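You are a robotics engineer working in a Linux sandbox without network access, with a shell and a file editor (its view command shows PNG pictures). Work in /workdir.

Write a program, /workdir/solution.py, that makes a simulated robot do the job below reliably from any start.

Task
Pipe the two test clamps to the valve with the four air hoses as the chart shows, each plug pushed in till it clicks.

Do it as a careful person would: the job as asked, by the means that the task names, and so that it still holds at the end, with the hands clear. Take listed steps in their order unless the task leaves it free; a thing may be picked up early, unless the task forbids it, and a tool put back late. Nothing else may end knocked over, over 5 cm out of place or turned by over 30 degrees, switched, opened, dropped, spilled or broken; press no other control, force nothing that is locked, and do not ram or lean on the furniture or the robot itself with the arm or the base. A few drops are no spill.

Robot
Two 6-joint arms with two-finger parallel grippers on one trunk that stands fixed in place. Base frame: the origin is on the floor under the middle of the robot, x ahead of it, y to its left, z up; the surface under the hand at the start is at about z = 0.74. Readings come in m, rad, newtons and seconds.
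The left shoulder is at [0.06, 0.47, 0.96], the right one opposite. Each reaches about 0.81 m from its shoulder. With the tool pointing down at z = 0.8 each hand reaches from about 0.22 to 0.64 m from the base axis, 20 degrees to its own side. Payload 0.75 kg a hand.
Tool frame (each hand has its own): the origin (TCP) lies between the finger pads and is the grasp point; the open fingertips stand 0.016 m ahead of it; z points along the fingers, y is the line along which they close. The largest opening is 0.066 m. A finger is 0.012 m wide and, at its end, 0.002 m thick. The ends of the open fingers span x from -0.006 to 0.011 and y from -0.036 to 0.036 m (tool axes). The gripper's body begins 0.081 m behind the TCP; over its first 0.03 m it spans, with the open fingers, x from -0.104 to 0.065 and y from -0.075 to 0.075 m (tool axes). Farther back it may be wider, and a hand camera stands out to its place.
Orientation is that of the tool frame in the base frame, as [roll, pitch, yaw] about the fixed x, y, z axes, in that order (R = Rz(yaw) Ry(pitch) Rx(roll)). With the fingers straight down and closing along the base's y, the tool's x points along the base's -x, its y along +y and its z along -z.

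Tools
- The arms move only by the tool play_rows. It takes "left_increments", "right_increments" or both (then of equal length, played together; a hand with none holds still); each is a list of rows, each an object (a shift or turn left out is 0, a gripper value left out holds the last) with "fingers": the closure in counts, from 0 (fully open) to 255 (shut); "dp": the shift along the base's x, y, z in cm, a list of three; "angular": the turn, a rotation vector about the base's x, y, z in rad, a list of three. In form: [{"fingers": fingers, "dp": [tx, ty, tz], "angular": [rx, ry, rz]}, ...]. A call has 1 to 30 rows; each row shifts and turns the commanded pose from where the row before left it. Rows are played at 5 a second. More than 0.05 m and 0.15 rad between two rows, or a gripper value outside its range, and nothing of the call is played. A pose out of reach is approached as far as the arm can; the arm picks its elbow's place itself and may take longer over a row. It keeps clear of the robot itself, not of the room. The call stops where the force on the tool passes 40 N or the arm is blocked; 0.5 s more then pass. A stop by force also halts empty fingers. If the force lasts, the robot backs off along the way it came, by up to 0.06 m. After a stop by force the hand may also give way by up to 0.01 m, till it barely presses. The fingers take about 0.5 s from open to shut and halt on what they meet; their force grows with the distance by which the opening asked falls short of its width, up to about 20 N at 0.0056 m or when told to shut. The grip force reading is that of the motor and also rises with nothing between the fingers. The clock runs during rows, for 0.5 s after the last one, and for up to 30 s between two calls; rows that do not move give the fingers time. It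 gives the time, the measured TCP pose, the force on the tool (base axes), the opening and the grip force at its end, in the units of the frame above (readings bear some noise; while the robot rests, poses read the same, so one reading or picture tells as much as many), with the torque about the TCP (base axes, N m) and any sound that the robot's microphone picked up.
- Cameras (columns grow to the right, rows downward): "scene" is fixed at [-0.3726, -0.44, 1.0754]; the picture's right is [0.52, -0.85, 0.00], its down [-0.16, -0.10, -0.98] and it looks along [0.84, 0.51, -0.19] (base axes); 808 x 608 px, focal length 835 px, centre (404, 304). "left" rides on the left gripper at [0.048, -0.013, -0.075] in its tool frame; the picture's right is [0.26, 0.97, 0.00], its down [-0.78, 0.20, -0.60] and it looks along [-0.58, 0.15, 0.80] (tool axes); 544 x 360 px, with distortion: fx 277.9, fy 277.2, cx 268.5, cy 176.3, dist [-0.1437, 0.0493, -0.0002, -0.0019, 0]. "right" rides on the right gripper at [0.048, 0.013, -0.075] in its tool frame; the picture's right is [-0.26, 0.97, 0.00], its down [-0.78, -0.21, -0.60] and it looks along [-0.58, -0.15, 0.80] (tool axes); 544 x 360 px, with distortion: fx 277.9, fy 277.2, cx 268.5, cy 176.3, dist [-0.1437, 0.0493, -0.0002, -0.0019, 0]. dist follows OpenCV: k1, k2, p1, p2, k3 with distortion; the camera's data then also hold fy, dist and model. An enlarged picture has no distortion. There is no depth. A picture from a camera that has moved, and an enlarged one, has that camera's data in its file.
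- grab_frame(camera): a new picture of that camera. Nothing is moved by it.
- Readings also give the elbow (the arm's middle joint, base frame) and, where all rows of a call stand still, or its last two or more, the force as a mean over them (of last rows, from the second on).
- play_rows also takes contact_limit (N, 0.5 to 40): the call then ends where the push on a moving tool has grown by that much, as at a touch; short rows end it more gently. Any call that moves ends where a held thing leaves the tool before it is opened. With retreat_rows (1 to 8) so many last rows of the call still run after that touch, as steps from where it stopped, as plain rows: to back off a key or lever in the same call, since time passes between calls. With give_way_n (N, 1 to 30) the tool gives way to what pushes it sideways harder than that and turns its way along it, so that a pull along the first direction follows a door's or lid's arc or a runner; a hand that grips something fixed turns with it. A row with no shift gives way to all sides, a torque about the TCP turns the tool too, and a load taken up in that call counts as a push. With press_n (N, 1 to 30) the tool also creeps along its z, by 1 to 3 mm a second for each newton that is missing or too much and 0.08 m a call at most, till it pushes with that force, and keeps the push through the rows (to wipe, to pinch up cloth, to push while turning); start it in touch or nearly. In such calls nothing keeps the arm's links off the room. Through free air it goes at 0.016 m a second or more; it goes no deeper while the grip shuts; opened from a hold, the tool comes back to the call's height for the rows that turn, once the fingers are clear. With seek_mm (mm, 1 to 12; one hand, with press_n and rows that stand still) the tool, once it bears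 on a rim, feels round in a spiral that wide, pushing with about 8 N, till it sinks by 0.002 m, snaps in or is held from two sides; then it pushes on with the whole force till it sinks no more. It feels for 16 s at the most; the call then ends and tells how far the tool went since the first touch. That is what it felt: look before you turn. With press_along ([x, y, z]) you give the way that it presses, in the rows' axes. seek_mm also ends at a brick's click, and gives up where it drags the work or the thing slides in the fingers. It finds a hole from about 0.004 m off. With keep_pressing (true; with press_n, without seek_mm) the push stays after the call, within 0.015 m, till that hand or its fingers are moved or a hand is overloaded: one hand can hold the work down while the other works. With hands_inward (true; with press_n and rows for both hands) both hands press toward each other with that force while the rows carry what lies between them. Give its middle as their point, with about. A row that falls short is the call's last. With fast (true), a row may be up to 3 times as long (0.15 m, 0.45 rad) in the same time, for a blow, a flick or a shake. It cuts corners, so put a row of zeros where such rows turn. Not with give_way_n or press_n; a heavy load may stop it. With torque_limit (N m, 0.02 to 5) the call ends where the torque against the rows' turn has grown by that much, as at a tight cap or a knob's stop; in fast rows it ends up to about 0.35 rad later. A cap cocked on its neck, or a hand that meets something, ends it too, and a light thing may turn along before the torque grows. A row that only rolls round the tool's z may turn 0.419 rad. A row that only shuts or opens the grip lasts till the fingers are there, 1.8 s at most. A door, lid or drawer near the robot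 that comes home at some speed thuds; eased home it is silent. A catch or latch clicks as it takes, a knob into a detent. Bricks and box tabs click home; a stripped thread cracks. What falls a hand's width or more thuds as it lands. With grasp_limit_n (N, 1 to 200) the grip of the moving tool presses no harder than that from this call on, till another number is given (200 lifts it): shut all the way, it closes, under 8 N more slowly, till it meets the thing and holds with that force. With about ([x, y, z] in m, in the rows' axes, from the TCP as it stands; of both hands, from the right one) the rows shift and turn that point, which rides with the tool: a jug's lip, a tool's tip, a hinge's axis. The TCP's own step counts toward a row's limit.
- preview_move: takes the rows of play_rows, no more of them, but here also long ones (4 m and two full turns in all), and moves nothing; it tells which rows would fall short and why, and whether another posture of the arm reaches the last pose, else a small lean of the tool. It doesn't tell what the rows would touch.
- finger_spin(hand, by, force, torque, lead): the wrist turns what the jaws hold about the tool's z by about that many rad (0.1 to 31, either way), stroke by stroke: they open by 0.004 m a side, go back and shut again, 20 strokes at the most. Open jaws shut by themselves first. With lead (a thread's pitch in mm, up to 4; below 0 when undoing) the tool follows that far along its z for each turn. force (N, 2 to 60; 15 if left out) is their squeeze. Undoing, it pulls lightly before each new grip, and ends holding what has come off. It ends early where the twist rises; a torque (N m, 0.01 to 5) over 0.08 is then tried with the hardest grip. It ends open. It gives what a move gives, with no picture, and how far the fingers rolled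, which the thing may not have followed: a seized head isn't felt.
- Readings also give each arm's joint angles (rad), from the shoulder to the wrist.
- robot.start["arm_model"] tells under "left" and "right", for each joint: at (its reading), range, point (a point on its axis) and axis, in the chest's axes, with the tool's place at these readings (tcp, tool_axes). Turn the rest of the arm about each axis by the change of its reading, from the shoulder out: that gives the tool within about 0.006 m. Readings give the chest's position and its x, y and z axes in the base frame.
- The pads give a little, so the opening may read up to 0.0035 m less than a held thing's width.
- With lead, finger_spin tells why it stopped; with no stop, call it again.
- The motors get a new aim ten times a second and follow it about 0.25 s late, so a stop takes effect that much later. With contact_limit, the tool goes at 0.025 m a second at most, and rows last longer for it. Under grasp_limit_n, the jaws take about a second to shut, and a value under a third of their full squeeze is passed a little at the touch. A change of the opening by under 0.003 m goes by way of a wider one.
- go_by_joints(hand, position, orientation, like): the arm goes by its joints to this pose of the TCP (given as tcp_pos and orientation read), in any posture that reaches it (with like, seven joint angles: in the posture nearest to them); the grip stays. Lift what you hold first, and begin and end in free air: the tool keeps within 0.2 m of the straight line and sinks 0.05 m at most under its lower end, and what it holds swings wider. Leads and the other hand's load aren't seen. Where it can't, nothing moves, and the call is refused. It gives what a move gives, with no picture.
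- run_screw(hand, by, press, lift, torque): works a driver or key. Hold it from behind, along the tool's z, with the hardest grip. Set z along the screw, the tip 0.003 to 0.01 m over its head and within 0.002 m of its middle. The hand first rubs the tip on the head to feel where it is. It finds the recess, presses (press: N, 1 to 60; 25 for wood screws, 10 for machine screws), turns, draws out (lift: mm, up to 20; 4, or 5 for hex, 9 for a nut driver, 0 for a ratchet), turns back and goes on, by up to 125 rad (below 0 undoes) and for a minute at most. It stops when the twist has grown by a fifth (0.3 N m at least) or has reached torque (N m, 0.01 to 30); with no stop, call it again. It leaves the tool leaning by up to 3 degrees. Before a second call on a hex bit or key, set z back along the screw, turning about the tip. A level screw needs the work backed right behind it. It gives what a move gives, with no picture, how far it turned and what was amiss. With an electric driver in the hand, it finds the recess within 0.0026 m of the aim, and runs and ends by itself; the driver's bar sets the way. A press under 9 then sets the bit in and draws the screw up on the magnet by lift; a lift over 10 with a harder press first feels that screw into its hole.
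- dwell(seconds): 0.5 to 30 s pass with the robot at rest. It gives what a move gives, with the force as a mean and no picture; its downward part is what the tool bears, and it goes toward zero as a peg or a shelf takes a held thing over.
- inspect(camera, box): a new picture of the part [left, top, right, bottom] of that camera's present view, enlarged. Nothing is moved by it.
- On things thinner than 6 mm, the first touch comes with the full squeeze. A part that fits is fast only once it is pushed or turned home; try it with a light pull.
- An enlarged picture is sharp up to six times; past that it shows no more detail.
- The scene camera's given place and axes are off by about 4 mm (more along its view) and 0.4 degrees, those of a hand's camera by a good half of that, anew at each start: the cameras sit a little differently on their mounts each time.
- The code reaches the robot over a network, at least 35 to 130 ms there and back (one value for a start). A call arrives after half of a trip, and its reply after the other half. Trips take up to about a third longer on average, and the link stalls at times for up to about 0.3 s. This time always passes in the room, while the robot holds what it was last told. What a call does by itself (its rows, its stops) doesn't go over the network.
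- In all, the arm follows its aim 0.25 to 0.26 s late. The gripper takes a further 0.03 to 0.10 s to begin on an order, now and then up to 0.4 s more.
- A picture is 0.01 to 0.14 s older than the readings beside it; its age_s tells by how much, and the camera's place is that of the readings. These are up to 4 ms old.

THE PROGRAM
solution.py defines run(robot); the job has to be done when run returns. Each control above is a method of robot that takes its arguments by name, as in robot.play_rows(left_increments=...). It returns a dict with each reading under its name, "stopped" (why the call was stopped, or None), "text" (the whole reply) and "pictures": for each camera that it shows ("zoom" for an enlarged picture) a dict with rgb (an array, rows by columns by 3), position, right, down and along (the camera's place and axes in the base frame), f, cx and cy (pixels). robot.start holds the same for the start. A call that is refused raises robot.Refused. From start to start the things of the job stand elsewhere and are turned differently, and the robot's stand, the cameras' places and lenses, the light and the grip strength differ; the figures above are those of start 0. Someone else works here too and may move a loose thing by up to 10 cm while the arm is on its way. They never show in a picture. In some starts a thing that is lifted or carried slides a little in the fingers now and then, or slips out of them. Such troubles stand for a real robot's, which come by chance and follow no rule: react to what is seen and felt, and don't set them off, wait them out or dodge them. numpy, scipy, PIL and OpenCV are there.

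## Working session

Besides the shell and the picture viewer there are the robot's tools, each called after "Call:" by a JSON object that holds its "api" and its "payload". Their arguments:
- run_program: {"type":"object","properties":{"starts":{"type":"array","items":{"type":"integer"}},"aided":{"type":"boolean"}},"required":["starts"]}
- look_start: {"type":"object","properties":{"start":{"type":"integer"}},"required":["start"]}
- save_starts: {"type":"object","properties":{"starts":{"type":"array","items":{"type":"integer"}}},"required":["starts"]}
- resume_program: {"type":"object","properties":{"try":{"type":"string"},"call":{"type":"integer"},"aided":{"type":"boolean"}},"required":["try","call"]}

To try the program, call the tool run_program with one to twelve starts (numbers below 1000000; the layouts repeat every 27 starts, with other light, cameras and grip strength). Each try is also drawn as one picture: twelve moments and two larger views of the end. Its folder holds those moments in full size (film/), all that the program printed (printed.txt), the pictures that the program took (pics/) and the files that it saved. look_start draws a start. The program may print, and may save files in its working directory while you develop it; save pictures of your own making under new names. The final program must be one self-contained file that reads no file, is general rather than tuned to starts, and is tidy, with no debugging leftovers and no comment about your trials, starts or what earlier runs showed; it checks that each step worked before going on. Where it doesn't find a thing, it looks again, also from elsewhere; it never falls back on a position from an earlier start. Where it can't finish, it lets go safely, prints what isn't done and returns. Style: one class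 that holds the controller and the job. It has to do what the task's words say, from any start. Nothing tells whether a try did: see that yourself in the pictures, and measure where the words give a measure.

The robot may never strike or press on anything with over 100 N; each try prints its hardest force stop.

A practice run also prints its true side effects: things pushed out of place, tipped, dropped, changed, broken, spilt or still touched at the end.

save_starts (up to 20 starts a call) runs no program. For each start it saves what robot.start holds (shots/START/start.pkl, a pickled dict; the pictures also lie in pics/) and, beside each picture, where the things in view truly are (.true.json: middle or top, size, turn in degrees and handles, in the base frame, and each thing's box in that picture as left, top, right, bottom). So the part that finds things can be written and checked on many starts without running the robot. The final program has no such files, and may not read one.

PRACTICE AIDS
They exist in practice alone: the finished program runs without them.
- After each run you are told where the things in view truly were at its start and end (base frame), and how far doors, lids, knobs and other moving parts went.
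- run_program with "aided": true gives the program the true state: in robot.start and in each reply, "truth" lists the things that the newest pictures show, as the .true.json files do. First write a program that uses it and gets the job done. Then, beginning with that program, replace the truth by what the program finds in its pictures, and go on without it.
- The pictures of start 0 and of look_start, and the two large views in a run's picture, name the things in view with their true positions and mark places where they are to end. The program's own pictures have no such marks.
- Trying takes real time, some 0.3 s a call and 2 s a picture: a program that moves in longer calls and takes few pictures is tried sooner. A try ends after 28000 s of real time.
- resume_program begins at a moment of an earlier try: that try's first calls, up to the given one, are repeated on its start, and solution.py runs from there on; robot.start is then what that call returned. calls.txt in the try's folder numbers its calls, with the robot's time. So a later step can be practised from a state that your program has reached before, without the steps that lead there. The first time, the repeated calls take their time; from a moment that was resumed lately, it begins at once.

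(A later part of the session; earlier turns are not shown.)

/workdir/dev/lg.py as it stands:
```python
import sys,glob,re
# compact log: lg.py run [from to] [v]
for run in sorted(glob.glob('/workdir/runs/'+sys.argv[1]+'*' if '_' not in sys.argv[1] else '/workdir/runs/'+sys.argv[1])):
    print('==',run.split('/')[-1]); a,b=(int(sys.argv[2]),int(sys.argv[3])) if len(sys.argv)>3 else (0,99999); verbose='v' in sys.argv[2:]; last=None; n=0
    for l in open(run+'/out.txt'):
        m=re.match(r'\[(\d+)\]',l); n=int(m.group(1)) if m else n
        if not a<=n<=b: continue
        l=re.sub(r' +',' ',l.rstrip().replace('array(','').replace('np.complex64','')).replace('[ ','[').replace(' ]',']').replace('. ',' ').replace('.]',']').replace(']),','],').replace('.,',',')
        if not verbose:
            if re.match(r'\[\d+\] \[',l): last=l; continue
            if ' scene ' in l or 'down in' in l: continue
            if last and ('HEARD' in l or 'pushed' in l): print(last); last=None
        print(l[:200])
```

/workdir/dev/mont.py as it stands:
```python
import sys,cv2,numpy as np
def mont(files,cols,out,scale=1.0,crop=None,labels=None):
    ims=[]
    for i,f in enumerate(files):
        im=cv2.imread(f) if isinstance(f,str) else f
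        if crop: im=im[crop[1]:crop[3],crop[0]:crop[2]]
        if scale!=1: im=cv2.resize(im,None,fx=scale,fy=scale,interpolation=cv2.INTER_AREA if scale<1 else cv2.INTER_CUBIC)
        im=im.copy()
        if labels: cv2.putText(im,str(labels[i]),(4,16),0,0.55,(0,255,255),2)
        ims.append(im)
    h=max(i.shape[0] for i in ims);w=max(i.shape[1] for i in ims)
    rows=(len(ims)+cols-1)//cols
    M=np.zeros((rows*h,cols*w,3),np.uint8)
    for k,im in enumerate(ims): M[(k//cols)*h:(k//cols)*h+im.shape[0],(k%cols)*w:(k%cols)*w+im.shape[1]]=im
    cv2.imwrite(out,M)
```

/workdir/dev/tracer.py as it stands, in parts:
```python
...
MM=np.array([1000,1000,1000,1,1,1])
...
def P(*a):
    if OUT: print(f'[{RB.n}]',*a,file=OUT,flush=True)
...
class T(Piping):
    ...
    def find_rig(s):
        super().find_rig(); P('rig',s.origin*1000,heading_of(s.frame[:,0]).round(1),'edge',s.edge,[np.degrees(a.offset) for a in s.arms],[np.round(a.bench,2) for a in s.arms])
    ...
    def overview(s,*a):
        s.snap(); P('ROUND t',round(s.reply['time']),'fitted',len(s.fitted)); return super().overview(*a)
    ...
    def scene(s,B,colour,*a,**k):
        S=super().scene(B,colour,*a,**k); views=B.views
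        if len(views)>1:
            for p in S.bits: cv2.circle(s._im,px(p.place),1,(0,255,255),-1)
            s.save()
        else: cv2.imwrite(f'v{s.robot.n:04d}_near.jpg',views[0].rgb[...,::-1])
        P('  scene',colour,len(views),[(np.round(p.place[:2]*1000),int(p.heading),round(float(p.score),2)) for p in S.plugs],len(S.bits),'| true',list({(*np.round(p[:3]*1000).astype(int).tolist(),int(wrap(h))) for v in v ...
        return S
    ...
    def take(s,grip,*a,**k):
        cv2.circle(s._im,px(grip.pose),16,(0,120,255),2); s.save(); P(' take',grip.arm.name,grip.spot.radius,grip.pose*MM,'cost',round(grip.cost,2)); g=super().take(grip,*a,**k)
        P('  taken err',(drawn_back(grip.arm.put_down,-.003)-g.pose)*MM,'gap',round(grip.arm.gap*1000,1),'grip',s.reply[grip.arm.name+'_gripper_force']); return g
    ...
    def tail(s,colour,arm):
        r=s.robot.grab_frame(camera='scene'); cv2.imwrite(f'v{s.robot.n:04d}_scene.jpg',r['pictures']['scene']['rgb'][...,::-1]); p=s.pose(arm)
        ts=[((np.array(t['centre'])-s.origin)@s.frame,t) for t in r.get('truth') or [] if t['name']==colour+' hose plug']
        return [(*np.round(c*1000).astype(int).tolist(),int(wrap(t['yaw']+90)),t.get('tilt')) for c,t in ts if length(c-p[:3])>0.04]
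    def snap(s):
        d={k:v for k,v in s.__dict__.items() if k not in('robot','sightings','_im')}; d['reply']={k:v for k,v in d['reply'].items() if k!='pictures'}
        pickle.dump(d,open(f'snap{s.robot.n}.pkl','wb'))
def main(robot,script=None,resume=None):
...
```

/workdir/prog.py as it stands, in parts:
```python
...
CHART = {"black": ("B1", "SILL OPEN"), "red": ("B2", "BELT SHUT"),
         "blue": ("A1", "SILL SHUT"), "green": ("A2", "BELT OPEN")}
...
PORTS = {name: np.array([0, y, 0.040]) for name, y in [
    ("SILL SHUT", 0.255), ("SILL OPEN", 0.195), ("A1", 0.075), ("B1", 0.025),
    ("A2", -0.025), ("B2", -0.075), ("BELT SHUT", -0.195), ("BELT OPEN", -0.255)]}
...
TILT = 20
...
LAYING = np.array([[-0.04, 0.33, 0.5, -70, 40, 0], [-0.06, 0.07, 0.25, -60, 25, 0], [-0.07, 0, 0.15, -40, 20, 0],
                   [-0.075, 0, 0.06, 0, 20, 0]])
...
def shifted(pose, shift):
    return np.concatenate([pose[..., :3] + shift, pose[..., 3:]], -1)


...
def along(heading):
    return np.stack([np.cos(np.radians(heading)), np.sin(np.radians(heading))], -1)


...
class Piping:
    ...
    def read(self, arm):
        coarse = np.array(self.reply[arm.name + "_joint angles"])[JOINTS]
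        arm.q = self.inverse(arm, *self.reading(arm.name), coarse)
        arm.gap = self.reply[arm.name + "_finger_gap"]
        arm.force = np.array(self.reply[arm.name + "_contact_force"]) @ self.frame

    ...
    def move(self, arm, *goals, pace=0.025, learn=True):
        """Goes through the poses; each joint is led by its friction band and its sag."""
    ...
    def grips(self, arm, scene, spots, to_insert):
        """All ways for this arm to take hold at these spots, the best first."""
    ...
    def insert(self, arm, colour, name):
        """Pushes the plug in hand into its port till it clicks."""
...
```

View /workdir/tmp/p1.png

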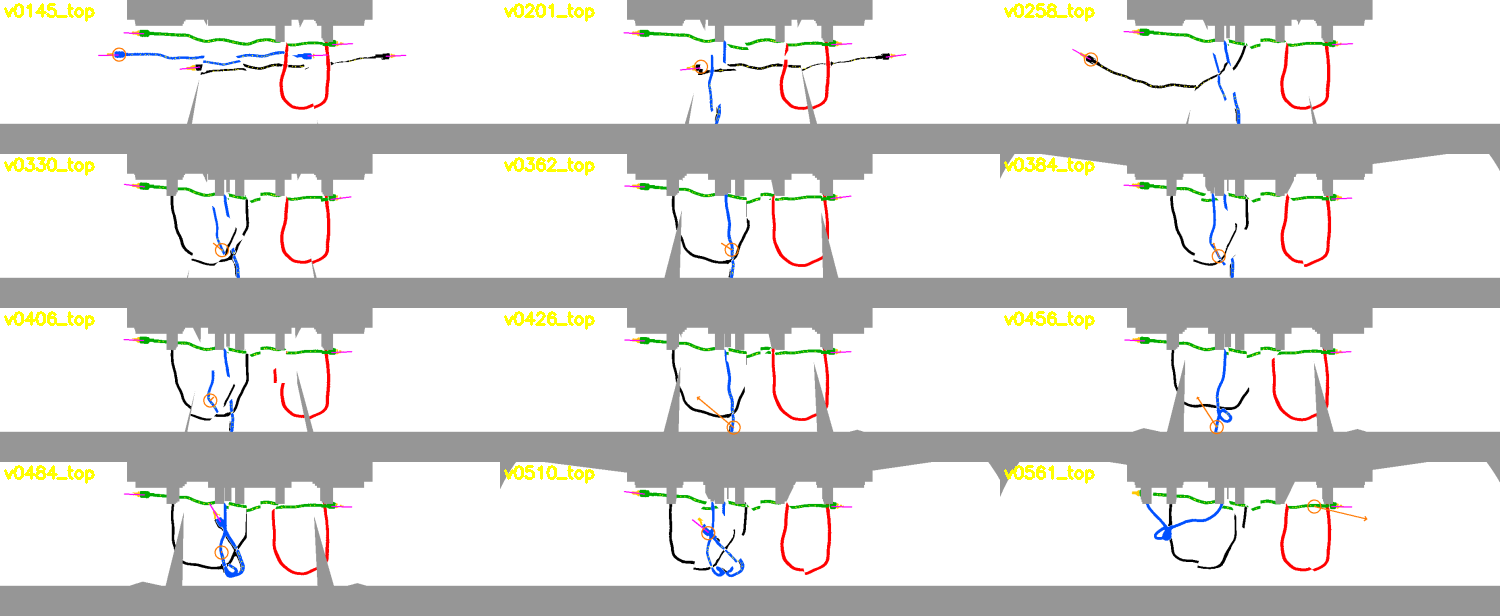

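```bash
cd /workdir && cat > solution.py <<'E'
import sys; sys.path[:0]=['/workdir','/workdir/dev']
import tracer,prog
from tracer import *
def script(C):
    S=C.scene(C.overview(0),'blue'); arm=C.take(C.grips(S.arm,S,S.plugs,True)[0],'blue').arm; C.snap()
    pose, to_port = C.pose(arm), [0, .075, 0]
    peeled = np.r_[pose[:2] - 0.1 * along(pose[3]), 0.3, pose[3], TILT, 0]
    hanging = np.r_[-0.07, 0.4 * arm.side, 0.5, pose[3], 42, 0]
    L=shifted(LAYING * arm.mirror, to_port)
    C.move(arm,peeled,hanging,L[0],pace=.02)
    for i in range(10):
        tracer.P(C.pose(arm)*MM,C.tail('blue',arm),C.robot.dwell(seconds=.5)['time'])
    way=L
    for a,b,n in zip(way,way[1:],(4,1,1)):
        for p in np.linspace(a,b,n+1)[1:]:
            C.move(arm,p,pace=.02); tracer.P(C.pose(arm)*MM,C.tail('blue',arm))
def run(robot): tracer.main(robot,script,resume=('025_start3',140))
E
```

```text
(no output)
```

Call:
{"api": "resume_program", "payload": {"try": "025_start3", "call": 140, "aided": true}}

```text
start 3: the program ran to its end; ended at 219 s after 55 calls; force stops 0; side effects: rig blue a is still touched; picture: runs/029_start3/film.png
truly, at the start (base frame, m): blue air hose middle [0.451, 0.098, 0.743]; blue hose plug middle [0.453, 0.336, 0.747], turned 1.0 degrees; blue hose plug middle [0.46, -0.14, 0.747], turned -179.0 degrees; black air hose middle [0.434, -0.096, 0.743]; black hose plug middle [0.421, 0.142, 0.747], turned 4.0 degrees; black hose plug middle [0.458, -0.333, 0.747], turned -176.0 degrees; green air hose middle [0.492, 0.038, 0.743]; green hose plug middle [0.504, 0.276, 0.747], turned -2.0 degrees; green hose plug middle [0.491, -0.2, 0.747], turned 178.0 degrees; red air hose middle [0.317, -0.069, 0.743]; red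 hose plug middle [0.311, 0.169, 0.747], turned 3.0 degrees; red hose plug middle [0.334, -0.307, 0.747], turned -177.0 degrees
truly, at the end (base frame, m): blue air hose middle [0.387, 0.247, 0.755]; blue hose plug middle [0.463, 0.081, 0.79], turned -90.0 degrees; blue hose plug middle [0.443, 0.469, 0.748], turned -25.0 degrees; black air hose middle [0.435, -0.096, 0.743]; black hose plug middle [0.421, 0.142, 0.747], turned 4.0 degrees; black hose plug middle [0.459, -0.333, 0.747], turned -177.0 degrees; green air hose middle [0.492, 0.039, 0.743]; green hose plug middle [0.504, 0.277, 0.748], turned -1.0 degrees; green hose plug middle [0.491, -0.199, 0.748], turned 178.0 degrees; red air hose middle [0.398, -0.123, 0.761]; red hose plug middle [0.521, -0.185, 0.78], turned -90.0 degrees; red hose plug middle [0.521, -0.065, 0.78], turned -90.0 degrees
fitted 2
```

```bash
cd /workdir && python3 dev/lg.py 029 v | cut -c1-170; sed -n 160,166p runs/025_start3/calls.txt | cut -c1-150
```

```text
== 029_start3
[140] ROUND t 166 fitted 2
[145] scene blue 4 [([-75, 326], 92, 1.94), ([-79, -144], -92, 1.61)] 41 | true [(-82, 330, 7, 91), (-69, -146, 7, -89)]
[145] take left 0.0075 [-75 324.6 17.1 92 20 0] cost 0.0
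[149] scene blue 1 [([-82, 325], 88, 1.83)] 0 | true [(-82, 330, 7, 91), (-69, -146, 7, -89)]
[149] close [-79.5 319.2 17.1 91.1 20 0] open 25 cost 0.0
[159] down in 9
[161] taken err [0.3 -1 2.7 0.3 0.2 -0.3] gap 13.7 grip 22.6
[165] [-36.2 408.1 504.3 -70.8 41 -0.6] [(-44, 497, 56, 106, 5)] 198.8
[167] [-36.2 408.1 504.3 -70.8 41 -0.6] [(-65, 469, 54, 108, 5)] 200.0
[169] [-36.2 408.1 504.3 -70.8 41 -0.6] [(-79, 479, 55, 109, 3)] 201.1
[171] [-36.2 408.1 504.3 -70.8 41 -0.6] [(-64, 508, 57, 107, 2)] 202.2
[173] [-36.2 408.1 504.3 -70.8 41 -0.6] [(-64, 491, 55, 107, 3)] 203.3
[175] [-36.2 408.1 504.3 -70.8 41 -0.6] [(-63, 491, 55, 107, 3)] 204.4
[177] [-36.2 408.1 504.3 -70.8 41 -0.6] [(-63, 491, 55, 107, 3)] 205.5
[179] [-36.2 408.1 504.3 -70.8 41 -0.6] [(-63, 491, 55, 107, 3)] 206.6
[181] [-36.2 408.1 504.3 -70.8 41 -0.6] [(-63, 491, 55, 107, 3)] 207.7
[183] [-36.2 408.1 504.3 -70.8 41 -0.6] [(-63, 491, 55, 107, 3)] 208.9
[185] [-49.4 342.7 438.3 -69.1 36.6 -0.2] [(-78, 475, 24, 114, 24)]
[187] [-53.4 278.6 374.4 -66.1 32.3 -0.1] [(-90, 463, 13, 114, 65)]
[189] [-60.1 210.9 310.6 -63.2 28.8 0.6] [(-72, 495, 8, 56, 88)]
[191] [-62.8 144.6 248.8 -60.8 25.5 0.2] [(-70, 526, 8, 76, 80)]
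[193] [-72.2 74.8 149.8 -40.3 20.6 0.2] [(-86, 487, 8, 68, 90)]
[195] [-75.6 71.7 61.9 -0.4 21.2 -0.7] [(-94, 464, 8, 65, 90)]
[195] END fitted 2 t 219.2 real 132
160 185.9 s play_rows
161 192.5 s play_rows
162 199.1 s play_rows
163 204.4 s play_rows
164 204.5 s grab_frame
165 205.2 s play_rows
166 206.0 s play_rows
```

```bash
cd /workdir && cat > solution.py <<'E'
import sys; sys.path[:0]=['/workdir','/workdir/dev']
import tracer,prog
from tracer import *
def script(C):
    C.find_rig()
    colour='blue' if C.origin[0]>.46 else 'black'
    S=C.scene(C.overview(0),colour); arm=C.take(C.grips(S.arm,S,S.plugs,True)[0],colour).arm; C.snap()
    pose = C.pose(arm); m=arm.mirror; yp=PORTS[CHART[colour][0]][1]
    peeled = np.r_[pose[:2] - 0.1 * along(pose[3]), 0.3, pose[3], TILT, 0]
    hanging = np.r_[-0.07, 0.4, 0.5, 88, 42, 0]
    end=[[-0.075,0,0.06,0,20,0],[-0.045,0,0.052,0,20,0]]
    V={'A0':(0,LAYING[:3].tolist()),'A':(3,LAYING[:3].tolist()),
       'B':(3,[[-.04,.37,.5,-70,40,0],[-.045,.30,.46,-70,40,0],[-.05,.15,.37,-70,32,0],[-.06,.05,.24,-60,25,0],[-.07,0,.15,-40,20,0]]),
       'B0':(0,[[-.04,.37,.5,-70,40,0],[-.045,.30,.46,-70,40,0],[-.05,.15,.37,-70,32,0],[-.06,.05,.24,-60,25,0],[-.07,0,.15,-40,20,0]]),
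       'C':(3,[[-.03,.37,.5,-90,40,0],[-.035,.30,.46,-90,40,0],[-.05,.16,.365,-85,32,0],[-.06,.06,.24,-70,25,0],[-.07,.01,.14,-45,20,0]]),
       'D':(3,[[-.03,.38,.5,-85,40,0],[-.035,.32,.45,-85,40,0],[-.05,.19,.36,-80,32,0],[-.06,.08,.24,-65,25,0],[-.07,.01,.14,-40,20,0]])}
    C.move(arm,peeled,hanging,pace=.02); R={k:[] for k in V}
    for rep in range(5):
      for k,(wait,way) in V.items():
        way=shifted(np.array(way+end),[0,yp,0])
        if wait:
            C.move(arm,way[0],pace=.02); C.robot.dwell(seconds=wait); C.move(arm,*way[1:],pace=.02)
        else: C.move(arm,*way,pace=.02)
        C.robot.dwell(seconds=2); R[k]+=[t[:4] for t in C.tail(colour,arm)] or [None]
        C.move(arm,way[-2],np.array([-0.08,0.15,0.3,-20,30,0]),np.array([-0.06,0.25,0.5,40,40,0]),hanging,pace=0.025)
    for k in R: tracer.P(k,R[k])
def run(robot): tracer.main(robot,script)
E
```

```text
(no output)
```

Call:
{"api": "run_program", "payload": {"starts": [3,4,8], "aided": true}}

```text
start 3: the program ran to its end; ended at 816 s after 240 calls; force stops 0; side effects: rig blue a is still touched; picture: runs/030_start3/film.png
truly, at the start (base frame, m): blue air hose middle [0.451, 0.098, 0.743]; blue hose plug middle [0.453, 0.336, 0.747], turned 1.0 degrees; blue hose plug middle [0.46, -0.14, 0.747], turned -179.0 degrees; black air hose middle [0.434, -0.096, 0.743]; black hose plug middle [0.421, 0.142, 0.747], turned 4.0 degrees; black hose plug middle [0.458, -0.333, 0.747], turned -176.0 degrees; green air hose middle [0.492, 0.038, 0.743]; green hose plug middle [0.504, 0.276, 0.747], turned -2.0 degrees; green hose plug middle [0.491, -0.2, 0.747], turned 178.0 degrees; red air hose middle [0.317, -0.069, 0.743]; red hose plug middle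 [0.311, 0.169, 0.747], turned 3.0 degrees; red hose plug middle [0.334, -0.307, 0.747], turned -177.0 degrees
truly, at the end (base frame, m): blue air hose middle [0.484, 0.334, 1.011]; blue hose plug middle [0.483, 0.426, 1.216], turned -9.0 degrees; blue hose plug middle [0.51, 0.301, 0.778], turned 169.0 degrees; black air hose middle [0.432, -0.096, 0.743]; black hose plug middle [0.421, 0.142, 0.748], turned 4.0 degrees; black hose plug middle [0.458, -0.332, 0.748], turned -175.0 degrees; green air hose middle [0.492, 0.039, 0.743]; green hose plug middle [0.508, 0.276, 0.747], turned -4.0 degrees; green hose plug middle [0.491, -0.2, 0.748], turned 178.0 degrees; red air hose middle [0.322, -0.07, 0.743]; red hose plug middle [0.344, 0.166, 0.748], turned -8.0 degrees; red hose plug middle [0.334, -0.307, 0.748], turned -177.0 degrees
fitted 0

start 4: the program ran to its end; ended at 750 s after 218 calls; force stops 0; side effects: none; picture: runs/030_start4/film.png
truly, at the start (base frame, m): blue air hose middle [0.416, -0.016, 0.743]; blue hose plug middle [0.412, 0.222, 0.747], turned 2.0 degrees; blue hose plug middle [0.43, -0.253, 0.747], turned -178.0 degrees; black air hose middle [0.452, -0.088, 0.743]; black hose plug middle [0.457, 0.15, 0.747], turned 0.0 degrees; black hose plug middle [0.459, -0.326, 0.747], turned -180.0 degrees; green air hose middle [0.364, 0.027, 0.743]; green hose plug middle [0.347, 0.264, 0.747], turned 6.0 degrees; green hose plug middle [0.393, -0.21, 0.747], turned -175.0 degrees; red air hose middle [0.327, -0.022, 0.743]; red hose plug middle [0.31, 0.215, 0.747], turned 5.0 degrees; red hose plug middle [0.355, -0.258, 0.747], turned -175.0 degrees
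truly, at the end (base frame, m): blue air hose middle [0.356, 0.285, 0.746]; blue hose plug middle [0.423, 0.061, 0.748], turned -147.0 degrees; black air hose middle [0.454, -0.088, 0.743]; black hose plug middle [0.459, 0.149, 0.748], turned 3.0 degrees; black hose plug middle [0.459, -0.326, 0.748], turned -180.0 degrees; green air hose middle [0.399, 0.025, 0.743]; green hose plug middle [0.411, 0.263, 0.748], turned 2.0 degrees; green hose plug middle [0.395, -0.213, 0.748], turned -178.0 degrees; red air hose middle [0.323, -0.024, 0.743]; red hose plug middle [0.292, 0.212, 0.748], turned 9.0 degrees; red hose plug middle [0.355, -0.261, 0.748], turned -175.0 degrees; hose chart middle [0.774, -0.07, 0.873], turned -103.0 degrees
workdir/prog.py", line 398, in move
    self.aim(arm, aims)
    ~~~~~~~~^^^^^^^^^^^
  File "/workdir/dev/tracer.py", line 79, in aim
    super().aim(arm,aims,*a,**k)
    ~~~~~~~~~~~^^^^^^^^^^^^^^^^^
  File "/workdir/prog.py", line 382, in aim
    self.send(arm, rows[first:first + 30])
    ~~~~~~~~~^^^^^^^^^^^^^^^^^^^^^^^^^^^^^
  File "/workdir/prog.py", line 366, in send
    raise RuntimeError(f"the {arm.name} arm was stopped: {self.reply['stopped']}")
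RuntimeError: the left arm was stopped: stopped in row 7 (left hand): the held thing left the tool; the commanded pose is now the measured one

start 8: the program ran to its end; ended at 821 s after 239 calls; force stops 0; side effects: rig blue a is still touched; picture: runs/030_start8/film.png
truly, at the start (base frame, m): blue air hose middle [0.408, 0.084, 0.743]; blue hose plug middle [0.4, 0.32, 0.747], turned 0.0 degrees; blue hose plug middle [0.455, -0.148, 0.747], turned -167.0 degrees; black air hose middle [0.398, -0.149, 0.743]; black hose plug middle [0.372, 0.086, 0.747], turned 4.0 degrees; black hose plug middle [0.447, -0.382, 0.747], turned -172.0 degrees; green air hose middle [0.354, -0.058, 0.743]; green hose plug middle [0.345, 0.179, 0.747], turned 4.0 degrees; green hose plug middle [0.374, -0.296, 0.747], turned -177.0 degrees; red air hose middle [0.292, -0.113, 0.743]; red hose plug middle [0.265, 0.124, 0.747], turned 8.0 degrees; red hose plug middle [0.329, -0.348, 0.747], turned -172.0 degrees
truly, at the end (base frame, m): blue air hose middle [0.438, 0.326, 1.029]; blue hose plug middle [0.456, 0.416, 1.234], turned -7.0 degrees; blue hose plug middle [0.423, 0.298, 0.794], turned 171.0 degrees; black air hose middle [0.398, -0.149, 0.743]; black hose plug middle [0.372, 0.086, 0.747], turned 4.0 degrees; black hose plug middle [0.447, -0.382, 0.747], turned -172.0 degrees; green air hose middle [0.357, -0.059, 0.743]; green hose plug middle [0.363, 0.179, 0.748], turned -3.0 degrees; green hose plug middle [0.374, -0.296, 0.748], turned -176.0 degrees; red air hose middle [0.292, -0.113, 0.743]; red hose plug middle [0.265, 0.124, 0.747], turned 8.0 degrees; red hose plug middle [0.329, -0.348, 0.747], turned -172.0 degrees
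fitted 0
```

```bash
cd /workdir; for s in 3 4 8; do grep rig runs/030_start$s/out.txt | cut -c1-50; tail -7 runs/030_start$s/out.txt | sed 's/,//g' | cut -c1-170; done
```

```text
[28] rig [531.5   4.6 739.9] -0.6 edge -0.247 [arr
[240] A0 [(-106 469 8 66) (-38 452 8 53) (-128 468 8 68) (-114 468 8 66) (-127 470 8 68)]
[240] A [(-74 469 8 59) (-71 465 8 57) (-86 468 8 60) (-96 473 8 62) (-44 457 8 51)]
[240] B [(-296 94 -253 169) (-106 476 8 63) (-105 480 8 63) (-85 475 8 60) (-98 484 8 61)]
[240] B0 [(-206 468 8 83) (-113 467 8 65) (-93 463 8 61) (-122 470 8 67) (-125 469 8 67)]
[240] C [(-83 476 8 62) (-80 477 8 59) (-101 478 8 63) (-95 481 8 63) (-86 480 8 61)]
[240] D [(-111 480 8 66) (-121 484 8 66) (-92 480 8 61) (-108 481 8 65) (-116 482 8 65)]
[240] END fitted 0 t 815.9 real 1633
[28] rig [486.4  15.7 740. ] 0.3 edge -0.249 [arra
  File "/workdir/prog.py" line 382 in aim
    self.send(arm rows[first:first + 30])
    ~~~~~~~~~^^^^^^^^^^^^^^^^^^^^^^^^^^^^^
  File "/workdir/prog.py" line 366 in send
    raise RuntimeError(f"the {arm.name} arm was stopped: {self.reply['stopped']}")
RuntimeError: the left arm was stopped: stopped in row 7 (left hand): the held thing left the tool; the commanded pose is now the measured one

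[28] rig [485.9  10.8 739.6] -0.2 edge -0.25 [arra
[239] A0 [(-96 462 8 64) (-166 467 8 74) (-183 466 8 77) (-136 465 8 69) (-169 467 8 75)]
[239] A [(-176 465 8 79) (-56 453 8 55) (-64 455 8 56) (-69 455 8 57) (-78 459 8 58)]
[239] B [(-117 467 8 68) (-103 464 8 64) (-93 463 8 62) (-104 465 8 63) (-87 461 8 60)]
[239] B0 [(-178 465 8 77) (-64 451 8 56) (-101 461 8 62) (-120 464 8 66) (-89 459 8 60)]
[239] C [(-80 471 8 59) (-76 466 8 58) (-125 477 8 67) (-118 476 8 66) (-75 471 8 57)]
[239] D [(-105 475 8 63) (-108 472 8 64) (-97 470 8 62) (-108 470 8 64) (-98 475 8 62)]
[239] END fitted 0 t 821.1 real 1646
```

```bash
cd /workdir && cat > solution.py <<'E'
import numpy as np,cv2
def run(robot):
    for i in range(4):
        r=robot.grab_frame(camera='scene'); cv2.imwrite(f'v{i:04d}_scene.jpg',r['pictures']['scene']['rgb'][...,::-1])
        print(r['time'],r['left_tcp_pos'],[(t['name'],t['centre'],t.get('yaw'),t.get('tilt')) for t in r['truth'] if 'blue' in t['name']])
        robot.dwell(seconds=.5)
E
```

```text
(no output)
```

Call:
{"api": "resume_program", "payload": {"try": "025_start3", "call": 162, "aided": true}}

```text
start 3: the program crashed; ended at 199 s after 1 calls; force stops 0; side effects: rig blue a is still touched; picture: runs/031_start3/film.png
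truly, at the start (base frame, m): blue air hose middle [0.451, 0.098, 0.743]; blue hose plug middle [0.453, 0.336, 0.747], turned 1.0 degrees; blue hose plug middle [0.46, -0.14, 0.747], turned -179.0 degrees; black air hose middle [0.434, -0.096, 0.743]; black hose plug middle [0.421, 0.142, 0.747], turned 4.0 degrees; black hose plug middle [0.458, -0.333, 0.747], turned -176.0 degrees; green air hose middle [0.492, 0.038, 0.743]; green hose plug middle [0.504, 0.276, 0.747], turned -2.0 degrees; green hose plug middle [0.491, -0.2, 0.747], turned 178.0 degrees; red air hose middle [0.317, -0.069, 0.743]; red hose plug middle [0.311, 0.169, 0.747], turned 3.0 degrees; red hose plug middle [0.334, -0.307, 0.747], turned -177.0 degrees
truly, at the end (base frame, m): blue air hose middle [0.424, 0.405, 0.951]; blue hose plug middle [0.492, 0.294, 1.128], turned -155.0 degrees; blue hose plug middle [0.455, 0.486, 0.756], turned 7.0 degrees; black air hose middle [0.435, -0.096, 0.743]; black hose plug middle [0.421, 0.142, 0.747], turned 4.0 degrees; black hose plug middle [0.459, -0.333, 0.747], turned -177.0 degrees; green air hose middle [0.492, 0.039, 0.743]; green hose plug middle [0.505, 0.276, 0.748], turned -2.0 degrees; green hose plug middle [0.491, -0.2, 0.748], turned 179.0 degrees; red air hose middle [0.398, -0.123, 0.761]; red hose plug middle [0.521, -0.185, 0.78], turned -90.0 degrees; red hose plug middle [0.521, -0.065, 0.78], turned -90.0 degrees
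Traceback (most recent call last):
  File "solution.py", line 5, in run
    print(r['time'],r['left_tcp_pos'],[(t['name'],t['centre'],t.get('yaw'),t.get('tilt')) for t in r['truth'] if 'blue' in t['name']])
          ~^^^^^^^^
KeyError: 'time'
```

```bash
cd /workdir && python3 - <<'E'
import cv2,sys; sys.path.insert(0,'dev')
from mont import mont
mont(['runs/031_start3/v0000_scene.jpg','runs/025_start3/v0164_scene.jpg'],2,'tmp/p1.png',.9)
E
ls runs/031_start3/film | tail -3
```

```text
09_199s.png
10_199s.png
11_199s.png
```

View /workdir/tmp/p1.png

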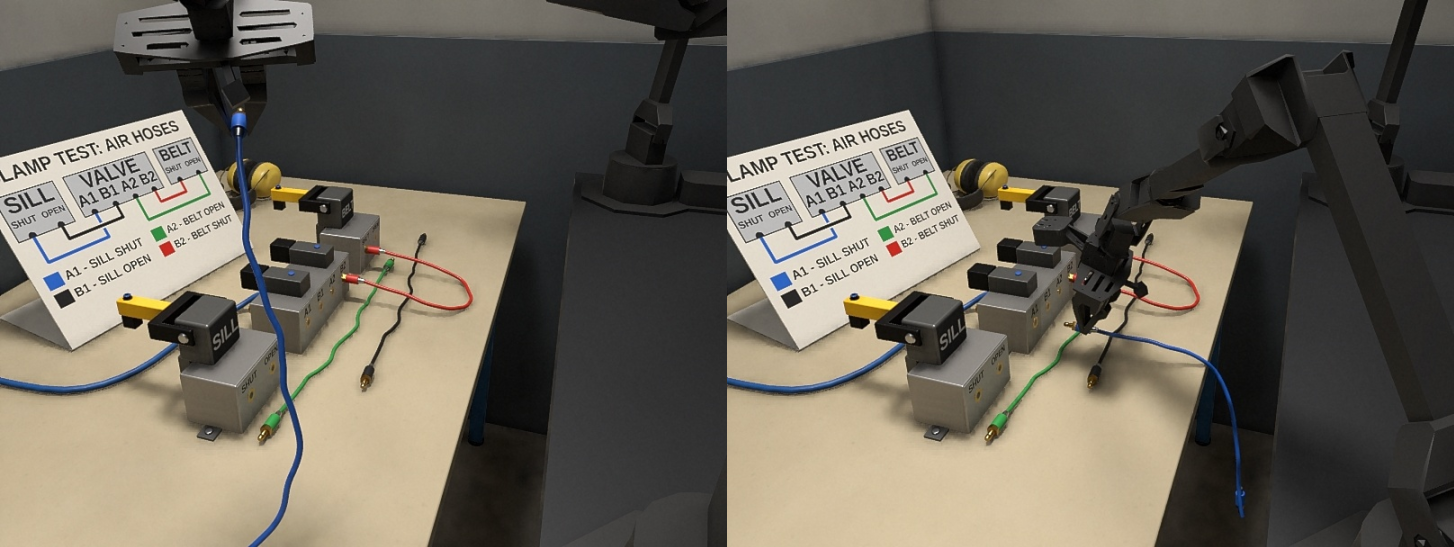

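```bash
cd /workdir && cp runs/029_start3/snap161.pkl runs/025_start3/snap162.pkl && cat > solution.py <<'E'
import sys; sys.path[:0]=['/workdir','/workdir/dev']
import tracer,prog
from tracer import *
def script(C):
    arm=C.arms[0]; C.reply=C.robot.start; C.read(arm); arm.aim=arm.q+arm.sag
    L=shifted(LAYING, [0,.075,0]); tracer.P(C.pose(arm)*MM)
    for way in [[L[1],L[2]],[(L[2]+L[3])/2],[L[3]]]:
        C.move(arm,*way,pace=.02)
        for i in range(2): tracer.P(C.pose(arm)*MM,C.tail('blue',arm),C.robot.dwell(seconds=.5)['time'])
    print(open('out.txt').read())
def run(robot): tracer.main(robot,script,resume=('025_start3',162))
E
```

```text
(no output)
```

Call:
{"api": "resume_program", "payload": {"try": "025_start3", "call": 162, "aided": true}}

```text
start 3: the program ran to its end; ended at 212 s after 15 calls; force stops 0; side effects: rig blue a is still touched; picture: runs/032_start3/film.png
truly, at the start (base frame, m): blue air hose middle [0.451, 0.098, 0.743]; blue hose plug middle [0.453, 0.336, 0.747], turned 1.0 degrees; blue hose plug middle [0.46, -0.14, 0.747], turned -179.0 degrees; black air hose middle [0.434, -0.096, 0.743]; black hose plug middle [0.421, 0.142, 0.747], turned 4.0 degrees; black hose plug middle [0.458, -0.333, 0.747], turned -176.0 degrees; green air hose middle [0.492, 0.038, 0.743]; green hose plug middle [0.504, 0.276, 0.747], turned -2.0 degrees; green hose plug middle [0.491, -0.2, 0.747], turned 178.0 degrees; red air hose middle [0.317, -0.069, 0.743]; red hose plug middle [0.311, 0.169, 0.747], turned 3.0 degrees; red hose plug middle [0.334, -0.307, 0.747], turned -177.0 degrees
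truly, at the end (base frame, m): blue air hose middle [0.288, 0.125, 0.686]; blue hose plug middle [0.463, 0.085, 0.788], turned -90.0 degrees; blue hose plug middle [0.222, 0.147, 0.478], turned 75.0 degrees; black air hose middle [0.435, -0.096, 0.743]; black hose plug middle [0.421, 0.142, 0.747], turned 4.0 degrees; black hose plug middle [0.459, -0.333, 0.747], turned -177.0 degrees; green air hose middle [0.492, 0.039, 0.743]; green hose plug middle [0.505, 0.276, 0.748], turned -2.0 degrees; green hose plug middle [0.491, -0.2, 0.748], turned 179.0 degrees; red air hose middle [0.398, -0.123, 0.761]; red hose plug middle [0.521, -0.185, 0.78], turned -90.0 degrees; red hose plug middle [0.521, -0.065, 0.78], turned -90.0 degrees
[162] [-46.  295.9 398.8 -67.   34.9  -1.4]
[165] [-75.4  75.2 149.  -39.8  18.8   0.5] [] 204.4
[167] [-75.4  75.2 149.  -39.8  18.8   0.5] [] 205.5
[170] [-77.6  75.4 102.9 -19.6  18.8   0.8] [(-296, 129, -250, 167, 1)] 207.8
[172] [-77.6  75.4 102.9 -19.6  18.8   0.8] [(-296, 129, -251, 167, 1)] 208.9
[175] [-75.4  76.2  59.9  -0.2  19.2  -0.1] [(-311, 137, -262, 165, 2)] 211.2
[177] [-75.4  76.2  59.9  -0.2  19.2  -0.1] [(-312, 137, -262, 165, 2)] 212.3

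fitted 2
```

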